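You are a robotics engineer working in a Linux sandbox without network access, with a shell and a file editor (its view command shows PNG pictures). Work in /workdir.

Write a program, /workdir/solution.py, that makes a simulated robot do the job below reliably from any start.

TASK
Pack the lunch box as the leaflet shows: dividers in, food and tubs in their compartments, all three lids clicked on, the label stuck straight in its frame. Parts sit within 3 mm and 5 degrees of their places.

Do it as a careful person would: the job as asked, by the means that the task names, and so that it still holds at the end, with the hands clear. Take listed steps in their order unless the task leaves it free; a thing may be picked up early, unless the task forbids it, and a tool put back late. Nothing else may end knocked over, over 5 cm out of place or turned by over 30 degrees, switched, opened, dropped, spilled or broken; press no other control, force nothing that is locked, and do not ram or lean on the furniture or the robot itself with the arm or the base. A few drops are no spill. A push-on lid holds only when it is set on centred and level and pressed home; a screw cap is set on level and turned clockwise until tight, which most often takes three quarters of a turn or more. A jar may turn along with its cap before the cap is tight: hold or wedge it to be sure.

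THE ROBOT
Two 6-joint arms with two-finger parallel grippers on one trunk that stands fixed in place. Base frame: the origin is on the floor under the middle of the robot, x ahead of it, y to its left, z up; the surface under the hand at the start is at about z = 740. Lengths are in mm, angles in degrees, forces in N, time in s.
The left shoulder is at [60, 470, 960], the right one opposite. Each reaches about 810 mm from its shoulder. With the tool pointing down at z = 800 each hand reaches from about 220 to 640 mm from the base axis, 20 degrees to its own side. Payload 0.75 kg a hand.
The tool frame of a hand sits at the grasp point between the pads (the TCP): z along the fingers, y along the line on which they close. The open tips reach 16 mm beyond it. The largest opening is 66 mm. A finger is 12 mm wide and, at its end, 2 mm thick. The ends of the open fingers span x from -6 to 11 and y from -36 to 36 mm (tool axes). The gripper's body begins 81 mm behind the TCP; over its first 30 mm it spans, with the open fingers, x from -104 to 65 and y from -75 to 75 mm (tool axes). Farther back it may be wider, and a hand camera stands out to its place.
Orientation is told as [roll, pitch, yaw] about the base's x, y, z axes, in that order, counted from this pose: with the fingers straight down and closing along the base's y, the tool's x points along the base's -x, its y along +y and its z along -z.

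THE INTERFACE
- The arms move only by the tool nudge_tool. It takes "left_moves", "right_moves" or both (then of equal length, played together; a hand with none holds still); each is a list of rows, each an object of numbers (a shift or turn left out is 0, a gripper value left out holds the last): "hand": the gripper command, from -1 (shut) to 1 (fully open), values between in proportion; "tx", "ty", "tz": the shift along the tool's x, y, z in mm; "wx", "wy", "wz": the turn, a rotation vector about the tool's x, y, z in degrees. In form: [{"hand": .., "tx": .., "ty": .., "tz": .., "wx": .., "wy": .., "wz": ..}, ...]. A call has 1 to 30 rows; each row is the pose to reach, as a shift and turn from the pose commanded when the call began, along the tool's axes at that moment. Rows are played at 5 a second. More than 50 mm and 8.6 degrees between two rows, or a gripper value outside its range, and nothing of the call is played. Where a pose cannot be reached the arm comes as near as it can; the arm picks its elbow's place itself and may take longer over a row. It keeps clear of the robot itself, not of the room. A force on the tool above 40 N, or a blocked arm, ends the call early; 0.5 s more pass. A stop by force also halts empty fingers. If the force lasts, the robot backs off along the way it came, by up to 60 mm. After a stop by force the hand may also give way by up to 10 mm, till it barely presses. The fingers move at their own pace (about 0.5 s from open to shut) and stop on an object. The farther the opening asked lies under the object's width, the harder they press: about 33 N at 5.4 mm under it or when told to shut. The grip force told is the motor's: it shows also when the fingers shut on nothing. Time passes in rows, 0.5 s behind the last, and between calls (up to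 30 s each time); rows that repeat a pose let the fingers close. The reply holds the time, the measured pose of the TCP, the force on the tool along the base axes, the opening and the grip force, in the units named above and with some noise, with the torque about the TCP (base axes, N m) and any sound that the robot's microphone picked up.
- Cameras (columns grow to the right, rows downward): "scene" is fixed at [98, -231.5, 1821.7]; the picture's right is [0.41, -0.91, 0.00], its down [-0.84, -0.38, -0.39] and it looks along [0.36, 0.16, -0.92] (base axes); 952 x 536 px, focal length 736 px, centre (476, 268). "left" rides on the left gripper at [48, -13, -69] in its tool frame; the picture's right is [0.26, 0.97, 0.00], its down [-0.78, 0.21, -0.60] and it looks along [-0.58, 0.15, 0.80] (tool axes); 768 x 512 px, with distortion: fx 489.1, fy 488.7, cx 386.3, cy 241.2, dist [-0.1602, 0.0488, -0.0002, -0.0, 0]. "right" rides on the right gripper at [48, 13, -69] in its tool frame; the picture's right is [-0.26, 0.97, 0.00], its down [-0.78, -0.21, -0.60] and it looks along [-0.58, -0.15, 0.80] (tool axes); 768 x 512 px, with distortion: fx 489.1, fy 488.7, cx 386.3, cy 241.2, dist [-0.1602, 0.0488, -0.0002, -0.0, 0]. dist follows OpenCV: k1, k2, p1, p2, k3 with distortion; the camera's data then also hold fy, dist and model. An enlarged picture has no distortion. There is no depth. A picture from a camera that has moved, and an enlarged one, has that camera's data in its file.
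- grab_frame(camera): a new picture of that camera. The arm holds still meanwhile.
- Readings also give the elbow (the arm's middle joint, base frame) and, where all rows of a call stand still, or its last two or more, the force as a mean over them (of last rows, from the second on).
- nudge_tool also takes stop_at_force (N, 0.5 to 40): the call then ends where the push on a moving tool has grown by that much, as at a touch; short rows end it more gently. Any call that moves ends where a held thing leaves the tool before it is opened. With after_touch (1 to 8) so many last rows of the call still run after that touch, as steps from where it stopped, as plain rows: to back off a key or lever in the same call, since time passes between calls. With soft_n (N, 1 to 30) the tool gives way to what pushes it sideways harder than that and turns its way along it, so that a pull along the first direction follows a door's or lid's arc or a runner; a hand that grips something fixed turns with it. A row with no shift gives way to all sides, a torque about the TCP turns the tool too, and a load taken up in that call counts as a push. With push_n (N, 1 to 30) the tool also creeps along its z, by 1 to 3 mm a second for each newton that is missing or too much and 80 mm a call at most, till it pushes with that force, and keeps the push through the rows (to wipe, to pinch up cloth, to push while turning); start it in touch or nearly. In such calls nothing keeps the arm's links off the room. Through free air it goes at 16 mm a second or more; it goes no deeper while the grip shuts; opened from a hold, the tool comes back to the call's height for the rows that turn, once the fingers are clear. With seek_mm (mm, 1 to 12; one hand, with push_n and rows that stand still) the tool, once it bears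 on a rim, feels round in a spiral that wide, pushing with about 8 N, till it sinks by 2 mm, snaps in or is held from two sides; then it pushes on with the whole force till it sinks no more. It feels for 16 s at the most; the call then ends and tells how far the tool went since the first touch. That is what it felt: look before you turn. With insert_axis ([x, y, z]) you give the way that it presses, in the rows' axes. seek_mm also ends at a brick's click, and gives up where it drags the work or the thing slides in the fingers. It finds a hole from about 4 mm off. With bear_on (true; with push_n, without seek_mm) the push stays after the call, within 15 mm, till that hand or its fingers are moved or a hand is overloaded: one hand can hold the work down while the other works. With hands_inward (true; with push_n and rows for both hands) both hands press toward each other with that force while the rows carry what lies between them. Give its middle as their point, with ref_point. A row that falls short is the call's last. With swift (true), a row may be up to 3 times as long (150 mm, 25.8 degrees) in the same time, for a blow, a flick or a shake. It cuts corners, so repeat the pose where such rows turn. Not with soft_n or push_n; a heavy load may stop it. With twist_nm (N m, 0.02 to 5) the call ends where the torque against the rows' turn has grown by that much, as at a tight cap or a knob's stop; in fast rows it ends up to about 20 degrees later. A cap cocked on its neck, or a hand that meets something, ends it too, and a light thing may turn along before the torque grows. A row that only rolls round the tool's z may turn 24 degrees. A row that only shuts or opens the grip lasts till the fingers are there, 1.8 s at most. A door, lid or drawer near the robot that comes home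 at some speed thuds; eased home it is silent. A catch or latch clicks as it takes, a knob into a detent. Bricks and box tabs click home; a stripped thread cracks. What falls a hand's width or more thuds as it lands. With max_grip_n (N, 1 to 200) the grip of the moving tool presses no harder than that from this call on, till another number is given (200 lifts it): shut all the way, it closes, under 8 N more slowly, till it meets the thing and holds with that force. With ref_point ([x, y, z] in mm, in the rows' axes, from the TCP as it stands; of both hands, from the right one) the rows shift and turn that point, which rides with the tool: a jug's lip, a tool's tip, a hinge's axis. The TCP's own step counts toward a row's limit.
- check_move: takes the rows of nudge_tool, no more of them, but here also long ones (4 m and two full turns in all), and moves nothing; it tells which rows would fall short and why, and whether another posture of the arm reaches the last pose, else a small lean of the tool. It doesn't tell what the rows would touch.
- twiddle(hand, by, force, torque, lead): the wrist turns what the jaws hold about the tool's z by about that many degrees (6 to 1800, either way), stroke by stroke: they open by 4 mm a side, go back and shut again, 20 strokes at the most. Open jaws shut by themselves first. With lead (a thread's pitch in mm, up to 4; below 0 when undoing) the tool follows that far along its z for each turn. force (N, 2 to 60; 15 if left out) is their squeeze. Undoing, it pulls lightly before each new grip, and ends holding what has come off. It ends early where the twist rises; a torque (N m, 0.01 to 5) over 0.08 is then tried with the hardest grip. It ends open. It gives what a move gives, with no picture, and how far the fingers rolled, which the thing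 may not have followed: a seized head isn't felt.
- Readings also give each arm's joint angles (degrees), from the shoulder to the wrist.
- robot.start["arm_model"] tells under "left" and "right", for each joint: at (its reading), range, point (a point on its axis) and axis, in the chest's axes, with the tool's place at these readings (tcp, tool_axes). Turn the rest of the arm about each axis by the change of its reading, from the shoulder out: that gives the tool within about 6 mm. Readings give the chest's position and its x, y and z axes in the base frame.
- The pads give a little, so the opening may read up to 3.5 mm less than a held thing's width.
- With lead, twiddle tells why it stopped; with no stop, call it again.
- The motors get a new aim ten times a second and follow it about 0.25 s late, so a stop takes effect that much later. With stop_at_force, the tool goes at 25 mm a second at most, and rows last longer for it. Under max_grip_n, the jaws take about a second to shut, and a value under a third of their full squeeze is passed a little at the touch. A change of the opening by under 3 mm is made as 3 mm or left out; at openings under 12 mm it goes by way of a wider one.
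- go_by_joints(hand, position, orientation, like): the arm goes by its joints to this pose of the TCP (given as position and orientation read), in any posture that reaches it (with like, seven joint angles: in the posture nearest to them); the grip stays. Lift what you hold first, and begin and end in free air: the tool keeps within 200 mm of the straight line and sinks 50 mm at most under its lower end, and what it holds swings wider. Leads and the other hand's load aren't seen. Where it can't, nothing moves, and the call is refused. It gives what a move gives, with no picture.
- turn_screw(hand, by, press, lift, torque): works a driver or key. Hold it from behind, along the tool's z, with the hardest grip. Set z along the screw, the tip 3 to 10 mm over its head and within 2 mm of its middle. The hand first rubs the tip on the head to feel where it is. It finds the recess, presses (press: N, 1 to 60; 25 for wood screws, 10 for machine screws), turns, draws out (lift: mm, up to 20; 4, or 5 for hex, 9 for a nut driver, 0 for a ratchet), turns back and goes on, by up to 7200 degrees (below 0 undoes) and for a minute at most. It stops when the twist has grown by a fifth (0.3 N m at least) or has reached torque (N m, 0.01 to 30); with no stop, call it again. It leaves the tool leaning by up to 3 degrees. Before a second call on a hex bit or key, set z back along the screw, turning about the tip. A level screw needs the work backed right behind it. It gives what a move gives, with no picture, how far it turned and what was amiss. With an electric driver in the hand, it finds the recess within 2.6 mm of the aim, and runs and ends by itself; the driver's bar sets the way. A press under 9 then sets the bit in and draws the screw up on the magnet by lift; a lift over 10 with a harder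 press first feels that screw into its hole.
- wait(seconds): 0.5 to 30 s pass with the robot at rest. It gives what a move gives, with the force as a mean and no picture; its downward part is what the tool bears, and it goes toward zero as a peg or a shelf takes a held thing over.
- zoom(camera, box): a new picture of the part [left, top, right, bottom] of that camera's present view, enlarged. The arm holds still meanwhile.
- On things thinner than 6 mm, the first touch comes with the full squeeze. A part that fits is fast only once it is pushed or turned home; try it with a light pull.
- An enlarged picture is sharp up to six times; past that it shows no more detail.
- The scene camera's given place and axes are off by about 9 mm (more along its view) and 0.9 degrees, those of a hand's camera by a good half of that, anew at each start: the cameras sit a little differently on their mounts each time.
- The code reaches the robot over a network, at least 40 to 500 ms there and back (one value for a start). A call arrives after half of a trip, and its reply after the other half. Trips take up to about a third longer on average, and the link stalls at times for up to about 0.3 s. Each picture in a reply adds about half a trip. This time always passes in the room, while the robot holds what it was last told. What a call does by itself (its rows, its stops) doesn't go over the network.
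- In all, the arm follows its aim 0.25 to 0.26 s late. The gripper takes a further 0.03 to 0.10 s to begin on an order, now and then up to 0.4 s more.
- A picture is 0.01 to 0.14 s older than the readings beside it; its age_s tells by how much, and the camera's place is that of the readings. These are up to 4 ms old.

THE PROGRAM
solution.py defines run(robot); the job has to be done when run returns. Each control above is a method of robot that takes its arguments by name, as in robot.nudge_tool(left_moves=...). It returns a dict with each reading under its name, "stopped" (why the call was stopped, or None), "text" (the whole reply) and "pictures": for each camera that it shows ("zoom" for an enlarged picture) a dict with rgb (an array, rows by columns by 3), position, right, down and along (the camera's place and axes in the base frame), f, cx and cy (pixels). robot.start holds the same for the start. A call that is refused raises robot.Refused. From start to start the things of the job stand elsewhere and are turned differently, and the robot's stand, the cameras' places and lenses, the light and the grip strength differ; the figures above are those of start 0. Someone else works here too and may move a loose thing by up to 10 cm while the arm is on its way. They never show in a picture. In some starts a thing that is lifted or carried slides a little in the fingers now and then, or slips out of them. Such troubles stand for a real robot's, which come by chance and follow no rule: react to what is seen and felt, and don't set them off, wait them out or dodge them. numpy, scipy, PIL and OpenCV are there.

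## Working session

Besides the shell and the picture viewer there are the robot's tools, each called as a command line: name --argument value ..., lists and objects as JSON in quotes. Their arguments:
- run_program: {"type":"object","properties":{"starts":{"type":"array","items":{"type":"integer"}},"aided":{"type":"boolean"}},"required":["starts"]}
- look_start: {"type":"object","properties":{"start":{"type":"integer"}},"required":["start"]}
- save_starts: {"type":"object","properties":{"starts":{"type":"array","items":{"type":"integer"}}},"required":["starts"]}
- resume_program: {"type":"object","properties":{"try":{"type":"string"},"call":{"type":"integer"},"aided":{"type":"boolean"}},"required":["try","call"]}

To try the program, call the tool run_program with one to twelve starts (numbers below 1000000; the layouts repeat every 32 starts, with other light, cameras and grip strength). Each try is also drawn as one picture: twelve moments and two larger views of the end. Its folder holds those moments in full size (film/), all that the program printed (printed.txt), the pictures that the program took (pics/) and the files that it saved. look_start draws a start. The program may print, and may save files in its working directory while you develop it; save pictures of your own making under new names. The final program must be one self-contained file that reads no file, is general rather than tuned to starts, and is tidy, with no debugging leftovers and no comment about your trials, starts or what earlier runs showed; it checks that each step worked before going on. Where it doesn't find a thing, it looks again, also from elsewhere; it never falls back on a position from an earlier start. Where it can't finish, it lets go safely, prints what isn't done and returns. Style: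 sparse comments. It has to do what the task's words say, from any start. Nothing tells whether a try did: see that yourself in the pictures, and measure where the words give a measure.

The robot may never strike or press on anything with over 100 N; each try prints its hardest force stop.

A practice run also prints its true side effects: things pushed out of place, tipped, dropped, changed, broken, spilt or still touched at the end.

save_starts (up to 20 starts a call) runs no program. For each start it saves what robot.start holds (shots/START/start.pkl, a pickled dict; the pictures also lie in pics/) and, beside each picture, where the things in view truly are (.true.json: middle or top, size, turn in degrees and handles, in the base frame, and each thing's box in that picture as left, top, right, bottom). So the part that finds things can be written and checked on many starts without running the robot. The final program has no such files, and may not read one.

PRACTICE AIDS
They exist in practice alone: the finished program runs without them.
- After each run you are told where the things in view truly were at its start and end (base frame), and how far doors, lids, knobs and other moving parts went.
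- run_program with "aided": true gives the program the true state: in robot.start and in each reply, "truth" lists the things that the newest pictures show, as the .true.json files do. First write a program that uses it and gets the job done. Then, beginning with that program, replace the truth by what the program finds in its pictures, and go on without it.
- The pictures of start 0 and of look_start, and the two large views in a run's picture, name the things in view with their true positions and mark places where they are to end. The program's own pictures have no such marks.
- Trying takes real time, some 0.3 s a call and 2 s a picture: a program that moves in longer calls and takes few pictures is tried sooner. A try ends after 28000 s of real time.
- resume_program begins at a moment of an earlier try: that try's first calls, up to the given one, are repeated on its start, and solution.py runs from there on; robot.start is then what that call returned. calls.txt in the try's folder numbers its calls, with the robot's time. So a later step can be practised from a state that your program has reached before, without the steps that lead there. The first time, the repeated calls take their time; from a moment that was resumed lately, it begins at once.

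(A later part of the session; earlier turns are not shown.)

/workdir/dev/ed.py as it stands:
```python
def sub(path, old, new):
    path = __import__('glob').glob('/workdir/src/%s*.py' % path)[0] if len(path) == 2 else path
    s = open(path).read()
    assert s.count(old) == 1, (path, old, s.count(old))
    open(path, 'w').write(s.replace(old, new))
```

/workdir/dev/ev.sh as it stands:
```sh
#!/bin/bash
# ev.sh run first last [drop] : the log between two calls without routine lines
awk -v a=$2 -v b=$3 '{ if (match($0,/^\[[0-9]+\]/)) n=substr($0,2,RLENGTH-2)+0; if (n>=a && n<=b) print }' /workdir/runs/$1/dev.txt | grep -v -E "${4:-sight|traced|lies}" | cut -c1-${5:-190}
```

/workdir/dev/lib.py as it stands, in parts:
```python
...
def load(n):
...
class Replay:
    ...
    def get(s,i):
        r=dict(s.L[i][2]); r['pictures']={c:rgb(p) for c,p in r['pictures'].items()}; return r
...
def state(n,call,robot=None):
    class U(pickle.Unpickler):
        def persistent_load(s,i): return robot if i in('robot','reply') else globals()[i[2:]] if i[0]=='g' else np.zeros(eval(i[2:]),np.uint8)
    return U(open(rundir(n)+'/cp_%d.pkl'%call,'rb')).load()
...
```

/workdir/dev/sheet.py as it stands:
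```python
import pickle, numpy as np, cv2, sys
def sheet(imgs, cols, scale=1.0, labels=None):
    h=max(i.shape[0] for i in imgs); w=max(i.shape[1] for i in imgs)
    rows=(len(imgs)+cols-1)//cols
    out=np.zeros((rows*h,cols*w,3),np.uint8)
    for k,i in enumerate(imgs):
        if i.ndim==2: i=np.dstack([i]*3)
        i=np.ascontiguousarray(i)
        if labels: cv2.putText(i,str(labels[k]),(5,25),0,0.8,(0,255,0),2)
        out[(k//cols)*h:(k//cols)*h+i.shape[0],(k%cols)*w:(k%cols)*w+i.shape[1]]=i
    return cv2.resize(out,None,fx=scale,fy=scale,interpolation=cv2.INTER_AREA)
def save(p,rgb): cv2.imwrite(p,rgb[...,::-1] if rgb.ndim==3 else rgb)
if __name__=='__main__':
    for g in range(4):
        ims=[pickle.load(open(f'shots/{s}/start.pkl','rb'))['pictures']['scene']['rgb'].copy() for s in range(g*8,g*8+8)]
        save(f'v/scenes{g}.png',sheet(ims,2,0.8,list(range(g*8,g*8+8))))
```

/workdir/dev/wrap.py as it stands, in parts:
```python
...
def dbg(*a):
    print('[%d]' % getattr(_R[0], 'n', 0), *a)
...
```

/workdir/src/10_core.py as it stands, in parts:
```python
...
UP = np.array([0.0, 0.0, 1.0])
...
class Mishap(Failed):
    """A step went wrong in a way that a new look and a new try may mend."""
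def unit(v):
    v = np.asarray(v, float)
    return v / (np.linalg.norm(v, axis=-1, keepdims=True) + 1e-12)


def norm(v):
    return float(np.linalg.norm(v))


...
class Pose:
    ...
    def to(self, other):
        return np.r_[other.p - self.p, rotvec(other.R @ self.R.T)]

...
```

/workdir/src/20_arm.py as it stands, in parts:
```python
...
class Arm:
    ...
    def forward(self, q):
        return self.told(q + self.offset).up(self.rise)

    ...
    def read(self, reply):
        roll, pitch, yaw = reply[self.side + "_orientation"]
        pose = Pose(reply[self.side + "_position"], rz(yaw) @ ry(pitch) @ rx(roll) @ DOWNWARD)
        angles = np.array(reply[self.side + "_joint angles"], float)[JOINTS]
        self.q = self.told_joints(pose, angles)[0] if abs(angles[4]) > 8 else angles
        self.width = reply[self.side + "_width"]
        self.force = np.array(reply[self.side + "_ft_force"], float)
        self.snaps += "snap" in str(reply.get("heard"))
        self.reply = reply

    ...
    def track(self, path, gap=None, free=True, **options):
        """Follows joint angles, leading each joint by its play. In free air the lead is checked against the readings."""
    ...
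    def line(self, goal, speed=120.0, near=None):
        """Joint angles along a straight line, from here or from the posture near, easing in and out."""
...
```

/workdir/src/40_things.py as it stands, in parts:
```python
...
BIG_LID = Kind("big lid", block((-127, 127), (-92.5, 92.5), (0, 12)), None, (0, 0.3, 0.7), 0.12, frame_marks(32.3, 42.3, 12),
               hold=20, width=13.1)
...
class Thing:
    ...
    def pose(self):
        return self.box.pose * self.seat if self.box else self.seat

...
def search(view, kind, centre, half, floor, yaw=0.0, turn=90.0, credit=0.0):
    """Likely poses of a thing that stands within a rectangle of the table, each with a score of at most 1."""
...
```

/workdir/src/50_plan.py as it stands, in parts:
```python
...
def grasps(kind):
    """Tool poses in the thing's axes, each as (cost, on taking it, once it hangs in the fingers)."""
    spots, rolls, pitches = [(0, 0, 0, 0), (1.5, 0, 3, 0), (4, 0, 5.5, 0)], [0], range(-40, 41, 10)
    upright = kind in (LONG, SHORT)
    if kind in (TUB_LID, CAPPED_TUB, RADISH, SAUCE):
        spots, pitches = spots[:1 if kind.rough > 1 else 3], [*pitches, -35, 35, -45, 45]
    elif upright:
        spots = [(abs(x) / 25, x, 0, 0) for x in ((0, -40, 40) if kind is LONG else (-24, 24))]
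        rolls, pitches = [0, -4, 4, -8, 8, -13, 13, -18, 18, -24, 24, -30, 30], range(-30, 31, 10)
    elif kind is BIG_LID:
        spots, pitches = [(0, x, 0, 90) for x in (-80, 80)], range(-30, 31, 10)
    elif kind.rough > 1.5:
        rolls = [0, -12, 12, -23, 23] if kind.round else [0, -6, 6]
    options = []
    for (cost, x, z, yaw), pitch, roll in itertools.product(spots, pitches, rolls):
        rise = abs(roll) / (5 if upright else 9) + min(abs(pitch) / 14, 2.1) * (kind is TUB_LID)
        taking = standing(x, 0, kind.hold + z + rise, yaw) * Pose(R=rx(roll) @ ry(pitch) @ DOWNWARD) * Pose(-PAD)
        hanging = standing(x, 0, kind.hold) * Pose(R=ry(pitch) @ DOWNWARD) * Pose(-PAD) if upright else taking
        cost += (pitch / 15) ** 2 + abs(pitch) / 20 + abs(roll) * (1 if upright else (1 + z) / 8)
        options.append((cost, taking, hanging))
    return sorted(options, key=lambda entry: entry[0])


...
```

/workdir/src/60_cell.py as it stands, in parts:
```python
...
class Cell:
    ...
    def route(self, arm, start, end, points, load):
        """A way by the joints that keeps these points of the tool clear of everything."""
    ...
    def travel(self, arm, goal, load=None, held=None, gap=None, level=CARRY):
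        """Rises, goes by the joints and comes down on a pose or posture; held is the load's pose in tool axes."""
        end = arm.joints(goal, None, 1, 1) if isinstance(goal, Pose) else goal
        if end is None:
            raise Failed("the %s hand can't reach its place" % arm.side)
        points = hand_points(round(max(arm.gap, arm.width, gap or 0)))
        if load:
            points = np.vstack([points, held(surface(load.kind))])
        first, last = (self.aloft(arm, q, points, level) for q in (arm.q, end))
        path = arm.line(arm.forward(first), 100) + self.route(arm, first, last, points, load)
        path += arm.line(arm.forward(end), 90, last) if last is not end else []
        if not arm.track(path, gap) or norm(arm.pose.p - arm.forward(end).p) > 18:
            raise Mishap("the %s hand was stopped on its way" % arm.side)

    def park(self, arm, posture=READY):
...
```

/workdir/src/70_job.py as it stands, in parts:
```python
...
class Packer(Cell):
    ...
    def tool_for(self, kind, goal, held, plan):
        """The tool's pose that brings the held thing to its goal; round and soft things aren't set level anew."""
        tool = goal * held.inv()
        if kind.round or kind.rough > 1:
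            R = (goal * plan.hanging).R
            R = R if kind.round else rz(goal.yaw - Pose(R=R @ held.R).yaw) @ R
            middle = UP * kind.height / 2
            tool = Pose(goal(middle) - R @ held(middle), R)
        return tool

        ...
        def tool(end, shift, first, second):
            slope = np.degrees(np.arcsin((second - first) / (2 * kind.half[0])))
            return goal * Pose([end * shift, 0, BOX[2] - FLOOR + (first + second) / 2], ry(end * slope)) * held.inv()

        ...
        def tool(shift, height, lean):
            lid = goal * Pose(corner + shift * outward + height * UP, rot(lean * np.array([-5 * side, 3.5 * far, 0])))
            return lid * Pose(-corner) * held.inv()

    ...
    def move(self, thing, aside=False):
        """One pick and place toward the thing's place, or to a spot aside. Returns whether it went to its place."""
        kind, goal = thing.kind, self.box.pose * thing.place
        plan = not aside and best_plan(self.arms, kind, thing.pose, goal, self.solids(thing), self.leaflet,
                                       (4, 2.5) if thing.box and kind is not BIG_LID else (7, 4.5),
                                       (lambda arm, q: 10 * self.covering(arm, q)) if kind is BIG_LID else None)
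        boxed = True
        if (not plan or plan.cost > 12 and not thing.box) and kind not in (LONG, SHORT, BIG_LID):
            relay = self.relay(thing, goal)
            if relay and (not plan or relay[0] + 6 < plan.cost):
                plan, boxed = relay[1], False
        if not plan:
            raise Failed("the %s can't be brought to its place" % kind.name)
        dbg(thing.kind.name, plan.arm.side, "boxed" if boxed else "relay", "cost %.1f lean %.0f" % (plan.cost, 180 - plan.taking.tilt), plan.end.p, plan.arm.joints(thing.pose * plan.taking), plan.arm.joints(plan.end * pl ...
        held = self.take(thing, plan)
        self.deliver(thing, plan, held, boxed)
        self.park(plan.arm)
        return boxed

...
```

```bash
cd /workdir && cat > dev/t_bias.py <<'EOF'
exec(open('/workdir/dev/lib.py').read())
import re,collections
rows=collections.defaultdict(list)
for run in sys.argv[1:]:
  for d in sorted(glob.glob('/workdir/runs/%03d_*'%int(run))):
    txt=open(d+'/dev.txt').read(); blks=txt.split('== checkpoint ')[1:]; n=os.path.basename(d)
    for blk,nxt in zip(blks,blks[1:]):
        m=re.search(r'\[(\d+)\] (croquette|rib|chicken bite|rice roll|radish tub|sauce tub) (left|right) boxed cost (\S+) lean (\S+) \[(.*?)\] \[(.*?)\] \[(.*?)\]',blk)
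        rel=re.search(r'release \[(.*?)\]',blk)
        if not m or not rel: continue
        c=state(n,int(nxt.split()[0])); arm=getattr(c,m[3]); tool=arm.forward(np.array(m[8].split(),float)); end=np.array(m[6].split(),float)
        t=min([t for t in c.things if t.box and t.kind.name==m[2]],key=lambda t:norm(t.pose.p-end))
        rel=np.array(rel[1].split(),float); e=c.box.pose.R@(t.seat.p-t.place.p)
        y=unit(tool.R[:,1]*[1,1,0]); x=np.cross(UP,y); x*=np.sign(x@tool.R[:,0])
        h=re.search(r'in hand \[(.*?)\]',blk); h=np.array(h[1].split(),float)[:3] if h else np.full(3,np.nan)
        rows[m[2]].append([e@x,e@y,np.degrees(np.arcsin(tool.R[2,0])),np.degrees(np.arcsin(tool.R[2,1])),rel[2],*h,*(t.seat.p-t.place.p)[:2],m[3]=='left'])
for k,v in rows.items():
    v=np.array(v); print(k,'ex ey pitch roll relz hx hy hz X Y left'); print(v[np.argsort(v[:,3])].round(1) if k in('chicken bite','rib') else '', v.mean(0),v.std(0),sep='\n')
EOF
python3 dev/t_bias.py 41
```

```text
croquette ex ey pitch roll relz hx hy hz X Y left

[ 0.15  0.1  -0.   -0.    1.63 -0.56 -0.1   0.19  0.17  0.06  0.1 ]
[0.93 0.62 0.   0.01 0.82 0.83 0.2  0.51 0.92 0.63 0.3 ]
rib ex ey pitch roll relz hx hy hz X Y left
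[[ -1.4   0.3  -0.   -0.    0.4   nan   nan   nan  -1.4  -0.3   0. ]
 [ -0.3  -0.7 -20.   -0.    1.7  -4.3   1.   -0.2  -0.3   0.7   0. ]
 [  0.4   0.1  -0.   -0.    1.8   0.9   0.1   1.3   0.4  -0.1   0. ]
 [ -0.5   0.2   0.   -0.    1.6   nan   nan   nan  -0.5  -0.2   0. ]
 [ -0.2   1.4 -20.   -0.    2.7  -2.2  -0.2   1.7  -0.2  -1.4   0. ]
 [  0.   -1.1  -0.   -0.    2.1   0.4   0.1   0.7   0.    1.1   0. ]
 [ -0.5   0.2  -0.    0.    1.6  -0.2  -0.2  -0.2   0.5   0.2   0. ]
 [ -1.8   0.4  -0.    0.    1.1   0.4  -0.4  -0.6   1.8   0.4   0. ]
 [  0.7  -0.9  -0.    0.    1.1  -1.3   0.1   0.   -0.7  -0.9   0. ]
 [  0.2   0.6  -0.    0.    1.5  -0.5  -0.2   1.2  -0.2   0.6   0. ]
 [  1.9   0.5 -20.    0.    2.6  -0.5   0.2  -1.2  -1.9   0.5   0. ]
 [ -4.2   0.1  -0.    0.    0.7   2.7  -0.3  -1.9   4.2   0.1   0. ]
 [ -3.    1.3 -10.    0.    1.8  -0.4  -0.2   1.1   3.    1.3   1. ]]
[-0.67  0.19 -5.39 -0.    1.59   nan   nan   nan  0.35  0.16  0.08]
[1.53 0.72 8.42 0.02 0.64  nan  nan  nan 1.63 0.72 0.27]
chicken bite ex ey pitch roll relz hx hy hz X Y left
[[ -0.5  -0.8  -0.  -23.1   1.5  -0.1  -0.4  -1.   -0.5   0.8   0. ]
 [ -1.1  -1.3  -0.  -23.1   1.1  -0.1  -0.4  -0.5  -1.1   1.3   0. ]
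 [ -1.5  -1.3   0.  -23.    0.8   1.   -0.2  -0.5  -1.8   0.9   0. ]
 [ -1.5  -1.6  -0.  -23.    1.6   0.2  -0.    1.   -1.5   1.6   0. ]
 [ -0.5   0.1   0.  -23.    1.    0.5  -0.   -0.3  -0.5  -0.1   0. ]
 [ -1.5  -1.5   0.  -23.    1.7  -1.6  -0.2  -0.9  -1.5   1.5   0. ]
 [  1.4  -2.3   9.2 -23.    1.3   0.5  -0.5  -0.4   0.8   2.6   0. ]
 [ -0.9   0.1  -0.  -23.    1.7   1.   -0.2  -0.8  -0.8  -0.3   0. ]
 [ -0.7  -1.   -0.  -23.    1.9   nan   nan   nan  -0.7   1.    0. ]
 [  1.1  -0.7   0.  -23.    1.4   1.4  -0.3  -2.3   1.1   0.7   0. ]
 [ -2.1  -2.1  -0.  -23.    1.6  -0.1  -0.3  -0.4  -2.1   2.1   0. ]
 [ -0.6  -0.5   0.  -23.    2.4   nan   nan   nan  -0.6   0.5   0. ]
 [ -1.6  -1.8   0.  -23.    0.6  -1.   -0.   -0.4  -1.6   1.8   0. ]
 [  0.2  -1.2  -9.2 -23.    1.2   nan   nan   nan   0.2   1.2   0. ]
 [ -1.6  -1.9  -9.2 -23.    1.2  -0.   -0.2  -0.3  -1.6   1.9   0. ]
 [ -1.9   0.1   0.  -23.    1.5   0.1  -0.4  -0.8  -1.9  -0.1   0. ]
 [  0.8  -0.5  -0.   -0.1   1.1   0.2  -0.   -0.3   0.5  -0.8   0. ]
 [ -1.2   1.2  -0.   -0.    2.2   1.3  -0.    0.2  -1.2   1.2   0. ]
 [ -0.3  -1.1  -0.   -0.    2.5  -0.9  -0.1  -1.    1.1   0.3   0. ]
 [  1.3   0.7  -0.   -0.    2.4   nan   nan   nan  -0.7  -1.3   0. ]
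 [  2.2  -0.9  10.   -0.    0.8  -0.2   0.3  -0.2   0.9  -2.2   0. ]
 [ -0.1  -0.4  -0.   -0.    1.4  -0.9   0.    0.3   0.4   0.1   0. ]
 [  0.5   0.6  -0.   -0.    1.6   0.4  -0.    0.2  -0.6  -0.5   0. ]
 [  0.1  -1.3 -10.1   0.    1.8   0.9  -0.1  -0.9   1.3  -0.1   0. ]
 [  0.8   0.5  -0.    0.    2.1  -2.6   0.2   1.2  -0.5  -0.8   0. ]
 [ -0.2  -1.6  -0.    0.    2.3  -1.    0.1   0.4   1.6   0.2   0. ]
 [  0.1   0.1  -0.1   0.    2.7  -0.8   0.2   0.7  -0.1  -0.1   0. ]
 [  1.8   0.1  -0.   23.    1.1   0.7   0.3   0.2  -1.8   0.1   0. ]
 [  1.9  -0.3  -0.   23.    1.6   0.6   0.4   1.6  -1.9  -0.3   0. ]
 [  2.2  -0.3  -0.   23.    1.6  -2.7   0.4   0.8  -2.2  -0.3   0. ]
 [  2.1  -0.8  -9.2  23.    2.2  -1.5   0.4   0.1  -2.1  -0.8   0. ]
 [  1.1  -1.7   0.   23.    1.9   1.4   0.   -0.8  -1.1  -1.7   0. ]
 [  0.6   2.   -0.   23.    1.9   0.2   0.1   0.1  -0.6   2.    0. ]
 [ -1.7   1.8   0.   23.    1.3   0.5   0.2   1.4   1.7   1.8   0. ]
 [ -1.8   0.8  -0.   23.    0.6  -1.    0.2   0.3   1.8   0.8   0. ]
 [  0.2   1.7   0.   23.    0.9   nan   nan   nan  -0.2   1.7   0. ]]
[-0.08 -0.47 -0.52 -4.48  1.57   nan   nan   nan -0.5   0.45  0.  ]
[ 1.29  1.11  3.84 18.66  0.54   nan   nan   nan  1.18  1.13  0.  ]
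rice roll ex ey pitch roll relz hx hy hz X Y left

[ 0.73  0.1  -3.54 -0.01  1.76 -0.12 -0.17  0.44 -0.1  -0.73  0.3 ]
[0.77 0.93 4.77 0.03 0.66 1.04 0.57 1.17 0.93 0.76 0.46]
radish tub ex ey pitch roll relz hx hy hz X Y left

[-0.31 -0.06 -0.03 -0.03  1.45   nan   nan   nan  0.19  0.25  0.09]
[0.67 0.42 0.04 0.04 0.49  nan  nan  nan 0.52 0.59 0.29]
sauce tub ex ey pitch roll relz hx hy hz X Y left

[-0.22 -0.09 -0.93 -0.02  1.64   nan   nan   nan -0.09  0.39  0.09]
[0.82 0.85 2.89 0.04 0.44  nan  nan  nan 0.9  0.68 0.29]
```

```bash
cd /workdir && cat > /tmp/e1.py <<'EOF'
exec(open('dev/ed.py').read())
sub('50', '''        rise = abs(roll) / (5 if upright else 9)''', '''        if abs(roll) * z > 100:
            continue
        rise = abs(roll) / (5 if upright else 9)''')
sub('70', "(4, 2.5) if thing.box and kind is not BIG_LID", "(4, 2.5, 1) if thing.box and kind is not BIG_LID")
sub('70', '''            tool = Pose(goal(middle) - R @ held(middle), R)
''', '''            # Let go from leaning fingers, a thing slides a little down the lower one.
            tool = Pose(goal(middle) - R @ held(middle) - 2.4 * R[2, 1] * R[:, 1] * [1, 1, 0], R)
''')
EOF
python3 /tmp/e1.py; cat dev/calls.py; for a in "18 242" "21 223" "21 267" "26 253" "46 445" "46 66" "26 132"; do set -- $a; echo "=== $a"; dev/ev.sh 041_start$1 $2 $(($2+14)) | head -14; done
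```

```text
exec(open('/workdir/dev/lib.py').read())
# calls.py run first last [word]
n=sys.argv[1]; L=load(n); src=open(rundir(n)+'/solution.py').read()
first=int(src.split('\n_CALL=')[1].split()[0]) if '\n_CALL=' in src else 0
for i in range(int(sys.argv[2]),int(sys.argv[3])+1):
    name,kw,r=L[i-first]
    if name=='nudge_tool':
        s='left' if 'left_moves' in kw else 'right'; rows=kw[s+'_moves']; last=rows[-1]
        print(i,r['time_s'],s,len(rows),np.array([last.get(k,0) for k in('tx','ty','tz','wx','wy','wz')]),r[s+'_position'],r[s+'_orientation'],'F',r[s+'_ft_force'],'w',r[s+'_width'],r[s+'_finger_force'],r['stopped'] or '',[l for l in r['text'].split('\n') if 'heard' in l] or '')
    else: print(i,name,kw.get('camera'),[(t['name'][:12],t['centre'],t['yaw'],t['tilt']) for t in r.get('truth',[]) if len(sys.argv)>4 and any(w in t['name'] for w in sys.argv[4:])])
=== 18 242
[242] chicken bite right boxed cost 9.1 lean 23 [ 516.69 -240.86  744.03] [ 68.61  56.84  57.03 -13.25  42.91 117.84] [ 32.16  36.35  98.95 -27.3   24.74 141.15]
[245]    spot [-3.24 -1.43  0.  ]
[250]       lower [-0.68 -0.17  0.4   0.23 -0.05  0.16] [ -4.1 -10.9   1.5]
[251]    grip [ 0.72  0.73  0.67  0.45 -0.1   0.16] width 30.0 force 4.4
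   <call 252 t=488.6> stopped in row 4 (right hand): the held thing left the tool; the commanded pose is now the measured one []
[252]    mishap the right hand was stopped on its way
[252]    mishap the right hand was stopped on its way
== checkpoint 255 t 496.4
=== 21 223
[223] chicken bite right boxed cost 8.1 lean 23 [ 430.71 -165.1   744.05] [63.36 55.25 60.   22.08 54.17 20.4 ] [31.34 36.82 97.7  31.39 39.83  0.98]
[226]    spot [0.78 3.28 0.  ]
[231]       lower [ 4.52  1.85  1.12  0.34 -0.51 -0.07] [ -5.8 -12.7   5.1]
[235]    grip [-2.19  2.7   0.59  0.08 -0.66  0.42] width 31.2 force 2.0
   <call 236 t=432.6> stopped in row 8 (right hand): the held thing left the tool; the commanded pose is now the measured one []
[236]    mishap the right hand was stopped on its way
[236]    mishap the right hand was stopped on its way
=== 21 267
[267] chicken bite right boxed cost 14.1 lean 25 [ 469.57 -161.73  744.1 ] [71.01 61.63 47.54  4.34 46.16 54.1 ] [31.33 37.49 96.98 31.13 29.86  1.2 ]
[269]    mishap the right hand was stopped on its way
== checkpoint 273 t 500.0
[275] chicken bite right boxed cost 14.1 lean 25 [ 469.58 -161.72  744.11] [71.01 61.64 47.53  4.34 46.16 54.09] [31.33 37.48 96.99 31.14 29.85  1.19]
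[278]    spot [1.95 4.35 0.  ]
=== 26 253
[253] chicken bite right boxed cost 13.6 lean 23 [ 429.13 -315.11  744.04] [ 72.38  60.01  50.7  -22.95  50.9  -37.79] [ 32.77  24.34 124.23 -52.52  16.84  -5.29]
[255]    mishap the right hand was stopped on its way
== checkpoint 259 t 493.1
[261] chicken bite right boxed cost 13.6 lean 23 [ 429.14 -315.11  744.05] [ 72.37  60.01  50.7  -22.95  50.9  -37.79] [ 32.77  24.34 124.24 -52.54  16.84  -5.26]
[264]    spot [-0.21 -0.04  0.  ]
=== 46 445
[445] rice roll right boxed cost 2.7 lean 0 [ 336.46 -170.38  743.95] [ 60.21  56.84  54.57   0.1   68.51 -45.25] [ 47.4   30.34 106.76   0.07  42.78 -38.26]
[447]    mishap the right hand was stopped on its way
== checkpoint 449 t 947.8
[450] rice roll right boxed cost 2.7 lean 0 [ 336.46 -170.38  743.95] [ 60.21  56.84  54.58   0.1   68.51 -45.26] [ 47.4   30.34 106.76   0.06  42.78 -38.26]
[453]    spot [-0.41 -0.71  0.  ]
[455]       lower [ 0.57 -3.56 -5.51 -0.83  0.28 -0.34] [-1.8 -3.9  2.4]
=== 46 66
[66] long divider right boxed cost 24.4 lean 16 [ 418.67 -157.28  744.  ] [ 18.48  65.71  34.26   6.25  64.69 104.24] [34.89 48.9  67.69  6.68 71.26 35.73]
[67]    mishap the right hand was stopped on its way
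== checkpoint 70 t 183.6
[71] long divider right boxed cost 24.4 lean 16 [ 418.64 -157.43  744.  ] [ 18.49  65.71  34.26   6.25  64.69 104.24] [34.88 48.88 67.74  6.68 71.24 35.71]
[73]    spot [0.07 0.   0.05]
[76]       lower [-0.07  0.48 -2.05 -0.2   0.04  0.2 ] [-14.6  -4.8   2. ]
[77]    grip [-0.17  0.68 -1.45 -0.2   0.04  0.1 ] width 2.4 force 33.0
[80]    trim [-0.46 -0.16 -0.13 -0.04  0.13  0.04] 47 47
[80]    pivoted 0.6 fit 0.99 vis 0.31 [([418.0, -158.0, 765.0], -4.0, 0)]
=== 26 132
[132]       lower [-0.16  2.24  6.44  0.22 -0.2   0.45] [-1.7  0.6 16.7]
[133]       lower [ 1.89  3.02 18.62  0.77 -0.72  0.22] [-8.6 -4.  37.6]
[133]    mishap the right hand met something on its way down
[134]    mishap the right hand was stopped on its way
[137]    trim [-0.22  0.01 -0.32  0.05  0.08 -0.13] 96 108
[137]    pivoted 6.9 fit 0.94 vis 0.32 [([397.0, -274.0, 812.0], -16.0, 5)]
[143]       slot -1 [-1.47 -0.52 -5.74 -0.2   0.43  0.05] [-0.5 -0.4  1.8]
[144]       slot -1 [ 1.39 -1.1  -2.8  -0.01  0.03 -0.14] [ 5.4  2.4 -2.1]
[145]       slot -1 [ 0.77  1.02 -3.59 -0.09  0.32  0.31] [-5.5 -3.   0.9]
[146]       lower [ 1.52  2.69  9.52  0.45 -0.15  0.12] [-5.7 -3.2 27.9]
[146]    mishap the right hand met something on its way down
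```

```bash
cd /workdir && cat > /tmp/t.py <<'EOF'
exec(open('/workdir/dev/lib.py').read())
for n,c in (('21',269),('26',255),('46',447),('46',67),('26',134)):
    L=load('041_start'+n); print('==',n,c)
    for i in range(c-2,c+2):
        name,kw,r=L[i]
        if name!='nudge_tool': print(i,name); continue
        s='left' if 'left_moves' in kw else 'right'; rows=kw[s+'_moves']; last=rows[-1]
        print(i,r['time_s'],s,len(rows),np.array([last.get(k,0) for k in('tx','ty','tz','wx','wy','wz')]),r[s+'_position'],r[s+'_orientation'],r[s+'_joint angles'],r[s+'_ft_force'],repr(r['text'][:160]) if i==c else '')
EOF
python3 /tmp/t.py
```

```text
== 21 269
267 zoom
268 488.5 right 30 [150.07 631.5  233.71 -22.96  -6.15 -28.42] [294.9, 117.3, 834.3] [20.0, -11.4, 11.5] [67.5, 50.1, 0.0, 56.9, 2.7, 50.2, 52.6] [-5.6, -10.4, 0.2] 
269 490.5 right 7 [39.68  2.27 47.41 -0.11  1.57 -1.43] [264.3, 132.2, 784.8] [20.0, -10.4, 12.9] [70.5, 55.6, 0.0, 56.1, 3.2, 46.0, 53.9] [-1.2, -3.4, 2.6] 'time_s: 490.5\nleft_position: [271.6, 530.1, 1058.6]\nleft_orientation: [-1.8, 0.8, 15.0]\nleft_ft_force: [0.1, -0.4, -0.2]\nleft_ft_torque: [0.01, -0.03, 0.01]\nlef'
270 492.0 right 5 [-10.47  -2.92 -36.34   0.35  -0.71   0.45] [268.5, 120.3, 805.6] [19.0, -10.7, 13.1] [70.0, 51.7, 0.0, 59.3, 2.5, 47.3, 53.6] [4.2, 11.8, -2.9] 
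== 26 255
253 zoom
254 480.8 right 30 [ 147.01  613.61  248.63   12.03  -30.56 -134.41] [312.2, 94.2, 819.2] [-26.2, 1.7, 120.9] [71.6, 51.0, 0.0, 59.4, -22.9, 52.5, -38.4] [-3.6, -8.6, 1.0] 
255 482.5 right 5 [-0.15 21.35 26.38 -0.99  0.39 -0.48] [307.8, 93.4, 791.5] [-25.8, 2.0, 121.4] [72.0, 53.2, 0.0, 60.5, -23.7, 49.8, -37.1] [1.0, 2.2, 1.7] 'time_s: 482.5\nleft_position: [275.7, 530.1, 1063.3]\nleft_orientation: [-1.8, 1.1, 15.0]\nleft_ft_force: [0.6, -0.3, -0.2]\nleft_ft_torque: [-0.03, 0.01, 0.0]\nleft'
256 484.2 right 5 [  2.05  -8.61 -36.68   0.5   -0.06   0.78] [300.4, 84.4, 810.4] [-25.3, 2.7, 121.0] [72.6, 49.6, 0.0, 63.5, -23.9, 51.5, -36.6] [5.0, 10.1, -2.8] 
== 46 447
445 zoom
446 940.0 right 30 [  87.69  522.17  297.19   -0.13    3.09 -121.17] [343.7, -3.6, 780.6] [0.7, 1.3, 105.3] [58.9, 52.5, 0.0, 60.2, -0.5, 68.8, -46.3] [1.5, 1.7, 2.4] 
447 941.0 right 1 [ 0.01  0.01  1.74 -0.   -0.   -0.  ] [343.8, -3.5, 777.2] [0.8, 1.4, 105.3] [58.9, 52.8, 0.0, 60.2, -0.5, 68.5, -46.3] [0.8, 0.4, 2.5] 'time_s: 941.0\nleft_position: [274.7, 530.7, 1063.8]\nleft_orientation: [-1.9, 0.5, 14.6]\nleft_ft_force: [3.3, 0.4, 1.3]\nleft_ft_torque: [0.07, 0.0, 0.06]\nleft_wi'
448 947.8 right 30 [ 496.57  210.9  -274.74   -1.36   -2.21  121.32] [277.0, -529.0, 1065.5] [1.0, 0.8, -15.0] [-16.1, -24.9, 0.0, 113.4, 1.0, 92.4, -1.1] [4.0, -1.3, 2.3] 
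== 46 67
65 170.9 left 11 [  48.9  -148.78   -9.85   -1.07   -2.25   39.73] [276.7, 530.6, 1068.7] [-0.7, 0.0, 15.6] [-16.2, -25.3, 0.0, 113.1, 0.7, 92.3, -0.7] [-0.7, 0.6, -4.2] 
66 zoom
67 177.0 right 20 [-282.1   378.81  268.95  -15.73    1.38   71.96] [652.4, -241.8, 804.8] [11.7, 9.2, -86.6] [19.4, 61.4, 0.0, 39.0, 6.0, 65.9, 105.1] [5.0, 2.0, 0.7] 'time_s: 177.0\nleft_position: [277.1, 530.7, 1069.8]\nleft_orientation: [-0.6, -0.2, 15.5]\nleft_ft_force: [-0.8, 0.9, -2.5]\nleft_ft_torque: [-0.02, -0.11, 0.04]\nl'
68 178.8 right 5 [ -3.86   4.11 -38.79  -0.68   0.09   0.3 ] [645.5, -246.3, 824.8] [10.7, 8.9, -86.7] [19.2, 58.3, 0.0, 40.9, 6.0, 68.1, 105.1] [15.4, 5.0, -2.2] 
== 26 134
132 269.9 right 4 [ 1.03 -4.37 14.94  0.57  0.41 -0.13] [422.2, -272.8, 811.2] [-1.8, 6.0, -14.6] [27.3, 28.6, 0.0, 99.5, 3.2, 57.6, 39.9] [-1.7, 0.6, 16.7] 
133 271.6 right 5 [-1.77 -0.28 15.83 -0.1   0.25  0.29] [424.1, -271.9, 810.6] [-1.1, 5.7, -14.7] [27.1, 28.6, 0.0, 99.6, 3.6, 56.8, 39.6] [-8.6, -4.0, 37.6] 
134 273.4 right 5 [ -2.29  -1.15 -36.26   0.94   0.28   1.16] [422.7, -280.0, 818.7] [-3.6, 7.4, -16.0] [26.5, 28.6, 0.0, 97.9, 2.7, 61.4, 40.7] [-7.2, -2.7, -1.8] 'time_s: 273.4\nleft_position: [279.9, 528.8, 1068.6]\nleft_orientation: [-0.5, -0.9, 15.1]\nleft_ft_force: [0.5, -0.1, -0.5]\nleft_ft_torque: [-0.01, 0.0, -0.01]\nle'
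135 275.1 right 5 [  6.33   2.09 -12.82  -1.13  -0.97  -1.24] [424.2, -278.7, 827.0] [-2.8, 6.7, -15.6] [26.5, 27.4, 0.0, 98.1, 2.8, 61.5, 40.4] [6.2, 3.8, -3.0] 
```

```bash
cd /workdir && cat > /tmp/e1.py <<'EOF'
exec(open('dev/ed.py').read())
sub('60', '''        path = arm.line(arm.forward(first), 100) + self.route(arm, first, last, points, load)
        path += arm.line(arm.forward(end), 90, last) if last is not end else []
        if not arm.track(path, gap) or norm(arm.pose.p - arm.forward(end).p) > 18:
            raise Mishap("the %s hand was stopped on its way" % arm.side)
''', '''        rise, way = arm.line(arm.forward(first), 100), self.route(arm, first, last, points, load)
        far = [q for q in way if norm(arm.forward(q).p - arm.forward(last).p) > 110]
        done = True
        # Rows are relative, so a long way ends well off its aim unless its last part starts from new readings.
        if len(far) > 4 and goal is not end:
            done = arm.track(rise + self.route(arm, first, far[-1], points, load), gap)
            dbg("      way", arm.forward(far[-1]).to(arm.pose))
            rise, way = [], self.route(arm, arm.q, last, points, load)
        descent = arm.line(arm.forward(end), 90, last) if last is not end else []
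        if not (done and arm.track(rise + way + descent, gap)) or norm(arm.pose.p - arm.forward(end).p) > 30:
            raise Mishap("the %s hand was stopped on its way" % arm.side)
        dbg("      came", arm.forward(end).to(arm.pose)) if goal is not end else 0
''')
EOF
python3 /tmp/e1.py; sed -i 's/sight|traced|lies/sight|traced|lies| way | came /' dev/ev.sh; dev/ev.sh 041_start46 680 780 "lies [lscr]|traced|sight [lscr]" 220 | head -70
```

```text
[680]       lower [ 2.71 -0.57  1.36 -0.21 -0.41  0.05] [-3.6  0.6  2.2]
[682]    grip [ 0.41 -0.79  0.45 -0.28 -0.1  -0.17] width 13.2 force 32.7
[684]       sight box [ 418.03 -153.97  740.05] -4.8 score 1.00 fit 0.77 vis 0.70 like 1.00 [([417.0, -154.0, 764.0], -5.0, 0)]
[684]       sight box [ 418.02 -153.97  740.05] -4.8 score 0.46 fit 0.77 vis 0.70 like 1.00 [([417.0, -154.0, 764.0], -5.0, 0)]
[685]       sight box [ 417.97 -153.71  740.05] -4.7 score 1.00 fit 0.52 vis 0.69 like 1.00 [([417.0, -154.0, 764.0], -5.0, 0)]
[685]       sight box [ 414.64 -153.47  740.05] -4.7 score 0.22 fit 0.52 vis 0.70 like 1.00 [([417.0, -154.0, 764.0], -5.0, 0)]
[686]       sight box [ 417.95 -154.51  740.05] -4.8 score 1.00 fit 0.68 vis 0.70 like 1.00 [([417.0, -155.0, 765.0], -5.0, 0)]
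[686]       sight box [ 416.69 -155.48  740.05] -4.9 score 0.38 fit 0.78 vis 0.70 like 1.00 [([417.0, -155.0, 765.0], -5.0, 0)]
[686]       sight box [ 425.35 -156.25  740.05] -5.6 score 0.29 fit 0.42 vis 0.68 like 1.00 [([417.0, -155.0, 765.0], -5.0, 0)]
[690]       sight box [ 417.87 -153.92  740.05] -4.9 score 1.00 fit 0.99 vis 1.00 like 1.00 [([417.0, -154.0, 764.0], -5.0, 0)]
[691]       sight box [ 417.92 -154.4   740.05] -4.9 score 1.00 fit 1.00 vis 1.00 like 1.00 [([417.0, -154.0, 764.0], -5.0, 0)]
[692]    in hand [ 2.31 -1.61  6.08  0.41 -0.97  0.02] fit 1.00 vis 0.12 [ 245.61 -601.81 1030.18] -145.5 9.9 [([606.0, -472.0, 815.0], -56.0, 0)]
[705]       hook [ 0.74 -2.54 -4.62 -0.36  0.11 -0.2 ] [1.8 2.  3.7] [([417.0, -155.0, 765.0], -5.0, 0)]
[706]       hook [-0.56 -0.7  -2.31 -0.58 -0.17 -0.23] [-1.2 -0.6 -4.1] [([417.0, -155.0, 765.0], -5.0, 0)]
[707]       hook [ 0.04 -1.79  2.89 -0.38  0.07 -0.33] [-2.3 -2.  12. ] [([417.0, -155.0, 765.0], -5.0, 0)]
[708]       hook [ 3.59 -0.59 12.25 -0.17 -1.02  0.02] [-4.  -3.3 20. ] [([417.0, -155.0, 765.0], -5.0, 0)]
[711]       sight big lid [ 426.21 -159.47  781.55] -5.1 score 0.77 fit 1.00 vis 1.00 like 1.00 [([418.0, -154.0, 765.0], -5.0, 0)]
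[711]    lid lies True [ 8.71 -4.34 -0.   -0.01  0.02 -0.2 ] 
[717]       press 0 [-0.3  -0.18  4.45 -0.15 -0.42  0.08] [ 0.5 -0.2 11.6]
[718]       press 5 [-0.2  -0.17  4.45 -0.08 -0.5  -0.02] [ 0.9  1.7 16. ]
[719]       press 10 [-0.1  -0.18  4.35 -0.15 -0.42 -0.02] [-1.5 -0.7 19.6]
[720]       press 15 [-0.   -0.28  4.35 -0.07 -0.35 -0.02] [-0.2 -0.4 25.2]
[721]       press 20 [ 0.1  -0.28  4.35  0.   -0.29 -0.01] [-0.7 -0.8 28.6]
[722]       press 25 [ 0.2  -0.38  4.35  0.08 -0.22  0.09] [-2.4 -1.1 33.2]
   <call 723 t=1460.9> stopped in row 3 (right hand): the force on the tool passed its limit at 41 N (the readings are from after the stop); the commanded pose is now the measured one []
[723]       press 30 [ 1.51 -1.48  4.25 -0.01 -0.43 -0.02] [0.  0.  1.3]
== checkpoint 726 t 1468.3
[726] big lid right boxed cost 3.7 lean 10 [ 417.91 -154.4   781.55] [ 31.18  42.72  73.26   9.49  58.3  -58.68] [ 32.17  41.92  74.79   9.48  57.45 -58.  ]
[728]       sight big lid [ 426.15 -154.01  781.55] -4.7 score 0.23 fit 0.50 vis 0.41 like 1.00 [([416.0, -152.0, 765.0], -5.0, 0)]
[728]    mishap the big lid isn't where it was
[731]       sight box [ 417.11 -152.11  740.05] -4.9 score 1.00 fit 0.94 vis 1.00 like 1.00 [([416.0, -152.0, 765.0], -5.0, 0)]
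== checkpoint 731 t 1484.0
[732]       sight big lid [ 438.27 -148.82  740.  ] -4.8 score 0.44 fit 0.70 vis 1.00 like 1.00 [([457.0, -156.0, 764.0], -95.0, 0)]
FAILED the big lid can't be brought to its place
Traceback (most recent call last):
  File "solution.py", line 2176, in run
    c.close()
    ~~~~~~~^^
  File "solution.py", line 1955, in close
    if self.clicked_on(lid):
       ~~~~~~~~~~~~~~~^^^^^
  File "solution.py", line 1928, in clicked_on
    self.fetch(lid)
    ~~~~~~~~~~^^^^^
  File "solution.py", line 1808, in fetch
    if self.move(thing, aside) or aside:
       ~~~~~~~~~^^^^^^^^^^^^^^
  File "solution.py", line 1775, in move
    raise Failed("the %s can't be brought to its place" % kind.name)
<run_path>.Failed: the big lid can't be brought to its place
real 1793 s, cpu 120 s, sim 1484.0
```

```bash
cd /workdir && dev/ev.sh 041_start26 676 830 "lies [lscr]|traced|sight [lscr]" 200 | grep -v -E "frame|band" | head -70
```

```text
[676]       press 20 [-0.8  -0.75 -0.57 -0.14  0.23  0.06] [-0.2 -1.  20.5]
   <call 677 t=1247.1> None ['heard: snap']
[677]       press 25 [-0.68 -0.88 -1.37 -0.14  0.22  0.16] [ 0.4 -0.2 20.7]
[681]       sight box [ 394.93 -235.55  740.08] -112.0 score 1.00 fit 1.00 vis 1.00 like 1.00 [([398.0, -233.0, 765.0], -111.0, 0)]
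== checkpoint 681 t 1253.9
[682] big lid right boxed cost 2.4 lean 0 [ 394.91 -235.55  781.58] [-20.4   24.8  117.82  -4.59  35.58 -18.54] [ 29.85  16.68 120.36  -4.62  41.13  52.68]
[684]       sight big lid [ 403.7  -530.32  740.  ] -90.0 score 0.31 fit 0.85 vis 0.19 like 1.00 [([420.0, -348.0, 758.0], -104.0, 0)]
[684]       sight big lid [ 397.85 -530.33  740.  ] -90.0 score 0.31 fit 0.81 vis 0.20 like 1.00 [([420.0, -348.0, 758.0], -104.0, 0)]
[684]    mishap the big lid isn't where it was
[686]       sight box [ 394.93 -235.56  740.08] -112.0 score 1.00 fit 1.00 vis 1.00 like 1.00 [([398.0, -233.0, 765.0], -111.0, 0)]
== checkpoint 686 t 1261.9
[687]       sight big lid [ 391.08 -530.26  740.  ] -91.1 score 0.86 fit 1.00 vis 1.00 like 1.00 [([420.0, -348.0, 758.0], -104.0, 0)]
[688] big lid right boxed cost 2.4 lean 0 [ 394.91 -235.55  781.58] [-20.38  24.81 117.79  -4.59  35.59 -18.53] [ 29.86  16.68 120.36  -4.62  41.12  52.68]
[690]       sight big lid [ 405.39 -530.46  740.  ] -90.1 score 0.31 fit 0.83 vis 0.19 like 1.00 [([420.0, -348.0, 758.0], -104.0, 0)]
[690]       sight big lid [ 399.48 -530.44  740.  ] -90.1 score 0.30 fit 0.81 vis 0.19 like 1.00 [([420.0, -348.0, 758.0], -104.0, 0)]
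[690]    mishap the big lid isn't where it was
[692]       sight box [ 394.94 -235.56  740.08] -112.0 score 1.00 fit 1.00 vis 1.00 like 1.00 [([398.0, -233.0, 765.0], -111.0, 0)]
== checkpoint 692 t 1283.8
[693]       sight big lid [ 391.08 -530.25  740.  ] -91.1 score 0.86 fit 1.00 vis 1.00 like 1.00 [([420.0, -348.0, 758.0], -104.0, 0)]
[694] big lid right boxed cost 2.4 lean 0 [ 394.91 -235.56  781.58] [-20.38  24.81 117.79  -4.59  35.59 -18.53] [ 29.86  16.68 120.37  -4.62  41.11  52.69]
[696]       sight big lid [ 405.43 -530.4   740.  ] -90.0 score 0.32 fit 0.75 vis 0.20 like 1.00 [([420.0, -348.0, 758.0], -104.0, 0)]
[696]    spot [14.35 -0.15  0.  ]
[698]       lower [-0.53  0.33 -1.06 -0.05  0.09 -0.39] [ 0.2 -2.5  5.8]
[699]    grip [-0.07  0.24 -1.09 -0.16 -0.1  -0.31] width 13.2 force 33.4
[701]       sight box [ 394.9  -235.73  740.08] -112.1 score 1.00 fit 0.77 vis 0.76 like 1.00 [([398.0, -233.0, 765.0], -111.0, 0)]
[701]       sight box [ 394.01 -237.8   740.08] -112.1 score 0.45 fit 0.76 vis 0.76 like 1.00 [([398.0, -233.0, 765.0], -111.0, 0)]
[701]       sight box [ 383.08 -231.79  740.08] -113.1 score 0.38 fit 0.42 vis 0.78 like 1.00 [([398.0, -233.0, 765.0], -111.0, 0)]
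[701]       sight box [ 390.52 -246.38  740.08] -112.1 score 0.38 fit 0.56 vis 0.77 like 1.00 [([398.0, -233.0, 765.0], -111.0, 0)]
[701]       sight box [ 397.79 -228.51  740.08] -112.1 score 0.26 fit 0.50 vis 0.77 like 1.00 [([398.0, -233.0, 765.0], -111.0, 0)]
[702]       sight box [ 394.27 -237.    740.08] -112.1 score 1.00 fit 0.67 vis 0.75 like 1.00 [([398.0, -233.0, 765.0], -111.0, 0)]
[702]       sight box [ 394.21 -236.99  740.08] -112.1 score 0.49 fit 0.67 vis 0.75 like 1.00 [([398.0, -233.0, 765.0], -111.0, 0)]
[702]       sight box [ 383.53 -231.96  740.08] -112.9 score 0.37 fit 0.62 vis 0.76 like 1.00 [([398.0, -233.0, 765.0], -111.0, 0)]
[702]       sight box [ 390.36 -246.51  740.08] -112.0 score 0.34 fit 0.55 vis 0.74 like 1.00 [([398.0, -233.0, 765.0], -111.0, 0)]
[702]       sight box [ 374.92 -284.73  740.08] -112.0 score 0.30 fit 0.48 vis 0.72 like 1.00 [([384.0, -271.0, 764.0], -21.0, 0)]
[702]       sight box [ 359.14 -323.77  740.08] -112.0 score 0.29 fit 0.44 vis 0.68 like 1.00 [([392.0, -317.0, 758.0], -127.0, 0)]
[702]       sight box [ 364.33 -310.92  740.08] -112.0 score 0.28 fit 0.42 vis 0.71 like 1.00 [([392.0, -317.0, 758.0], -127.0, 0)]
[702]       sight box [ 396.94 -230.26  740.08] -112.0 score 0.26 fit 0.41 vis 0.75 like 1.00 [([398.0, -233.0, 765.0], -111.0, 0)]
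[702]       sight box [ 369.72 -227.1   740.08] -112.0 score 0.25 fit 0.27 vis 0.79 like 1.00 [([357.0, -219.0, 759.0], 119.0, 0)]
[703]       sight box [ 394.94 -235.75  740.08] -112.1 score 1.00 fit 0.81 vis 0.76 like 1.00 [([398.0, -233.0, 765.0], -111.0, 0)]
[704]    in hand [15.87 -2.72 -2.84  0.87  0.41  0.04] fit 1.00 vis 0.44 [ 379.64 -237.63  801.31] -112.0 1.9 [([398.0, -233.0, 765.0], -111.0, 0)]
[710]       hook [-1.72 -1.58 -1.47 -0.3   0.34  0.02] [-0.7  0.8  2.2] [([398.0, -233.0, 765.0], -111.0, 0)]
[711]       hook [ 0.71 -0.63 -1.14 -0.19 -0.07 -0.05] [ 6.7  3.1 -5.8] [([398.0, -233.0, 765.0], -111.0, 0)]
[712]       hook [ 0.08 -0.6   0.21 -0.2  -0.26 -0.12] [ 4.6  2.6 -3.1] [([398.0, -233.0, 765.0], -111.0, 0)]
[713]       hook [ 0.43 -1.47  3.91 -0.1  -0.27 -0.27] [-1.   0.7 17.5] [([398.0, -233.0, 765.0], -111.0, 0)]
   <call 715 t=1341.0> None ['heard: snap']
[716]       sight big lid [ 392.55 -241.5   781.58] -112.1 score 0.87 fit 1.00 vis 1.00 like 1.00 [([394.0, -239.0, 764.0], -111.0, 0)]
[716]    lid lies True [ 6.22 -0.01  0.   -0.05 -0.01  0.02] 
[721]       press 0 [-1.01 -0.04  1.13 -0.16  0.15 -0.04] [0.7 0.2 9.8]
[722]       press 5 [-1.1  -0.06  1.12 -0.11  0.07 -0.05] [-0.8  0.   9.8]
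[723]       press 10 [-1.1  -0.06  1.02 -0.11  0.07 -0.05] [-1.8 -1.1 16.7]
[724]       press 15 [-0.99 -0.06  0.92 -0.11  0.07 -0.05] [-2.4 -0.9 21.2]
[725]       press 20 [-1.09 -0.07  0.82 -0.11  0.07 -0.05] [ 0.4  0.8 23.7]
[726]       press 25 [-1.09  0.03  0.82 -0.11  0.07 -0.05] [ 1.   0.9 28.8]
[727]       press 30 [-1.09  0.03  0.72 -0.1   0.06  0.05] [ 0.4  1.2 33.9]
[728]       press 35 [-1.18  0.03  0.62 -0.11  0.06  0.05] [ 0.4  0.6 37. ]
   <call 729 t=1361.1> stopped in row 3 (right hand): the force on the tool passed its limit at 46 N (the readings are from after the stop); the commanded pose is now the measured one []
[729]       press 40 [-0.01 -1.02  1.47 -0.08 -0.16 -0.06] [0.2 0.3 0.1]
== checkpoint 732 t 1367.7
[733]       sight box [ 392.55 -241.18  740.  ] -112.2 score 1.00 fit 1.00 vis 1.00 like 1.00 [([395.0, -238.0, 765.0], -111.0, 0)]
[734] label plan (np.float64(0.20886259248312672), 0) (25, 60)
[738]    label [-3.68 -0.18  1.85 -0.18 -0.4  -0.22] fit 0.99 vis 0.65 [([647.0, -523.0, 815.0], -106.0, 0)]
[743]    pinch [-3.09 -0.02 -4.66  0.27  0.7   0.07] 15.1 [([647.0, -523.0, 815.0], -106.0, 0)]
[745]    pinched [ 0.46 -0.92  0.24 -0.17 -0.09  0.06] 0.0 [([649.0, -524.0, 820.0], -106.0, 0)]
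[817]       sight box [ 392.97 -239.96  740.  ] -112.2 score 1.00 fit 0.80 vis 1.00 like 1.00 [([395.0, -237.0, 765.0], -111.0, 0)]
[817]       sight box [ 392.97 -239.96  740.  ] -112.2 score 0.69 fit 0.80 vis 1.00 like 1.00 [([395.0, -237.0, 765.0], -111.0, 0)]
[817]       sight box [ 388.49 -250.95  740.  ] -112.2 score 0.38 fit 0.48 vis 1.00 like 1.00 [([389.0, -252.0, 795.0], -111.0, 2)]
[817]       sight box [ 404.66 -244.74  740.  ] -112.2 score 0.28 fit 0.40 vis 1.00 like 1.00 [([396.0, -237.0, 764.0], -111.0, 0)]
[818]       sight box [ 393.33 -239.8   740.  ] -112.2 score 1.00 fit 0.78 vis 1.00 like 1.00 [([395.0, -237.0, 765.0], -111.0, 0)]
[818]       sight box [ 393.34 -239.8   740.  ] -112.2 score 0.67 fit 0.78 vis 1.00 like 1.00 [([395.0, -237.0, 765.0], -111.0, 0)]
[818]       sight box [ 393.34 -239.8   740.  ] -112.2 score 0.64 fit 0.78 vis 1.00 like 1.00 [([395.0, -237.0, 765.0], -111.0, 0)]
```

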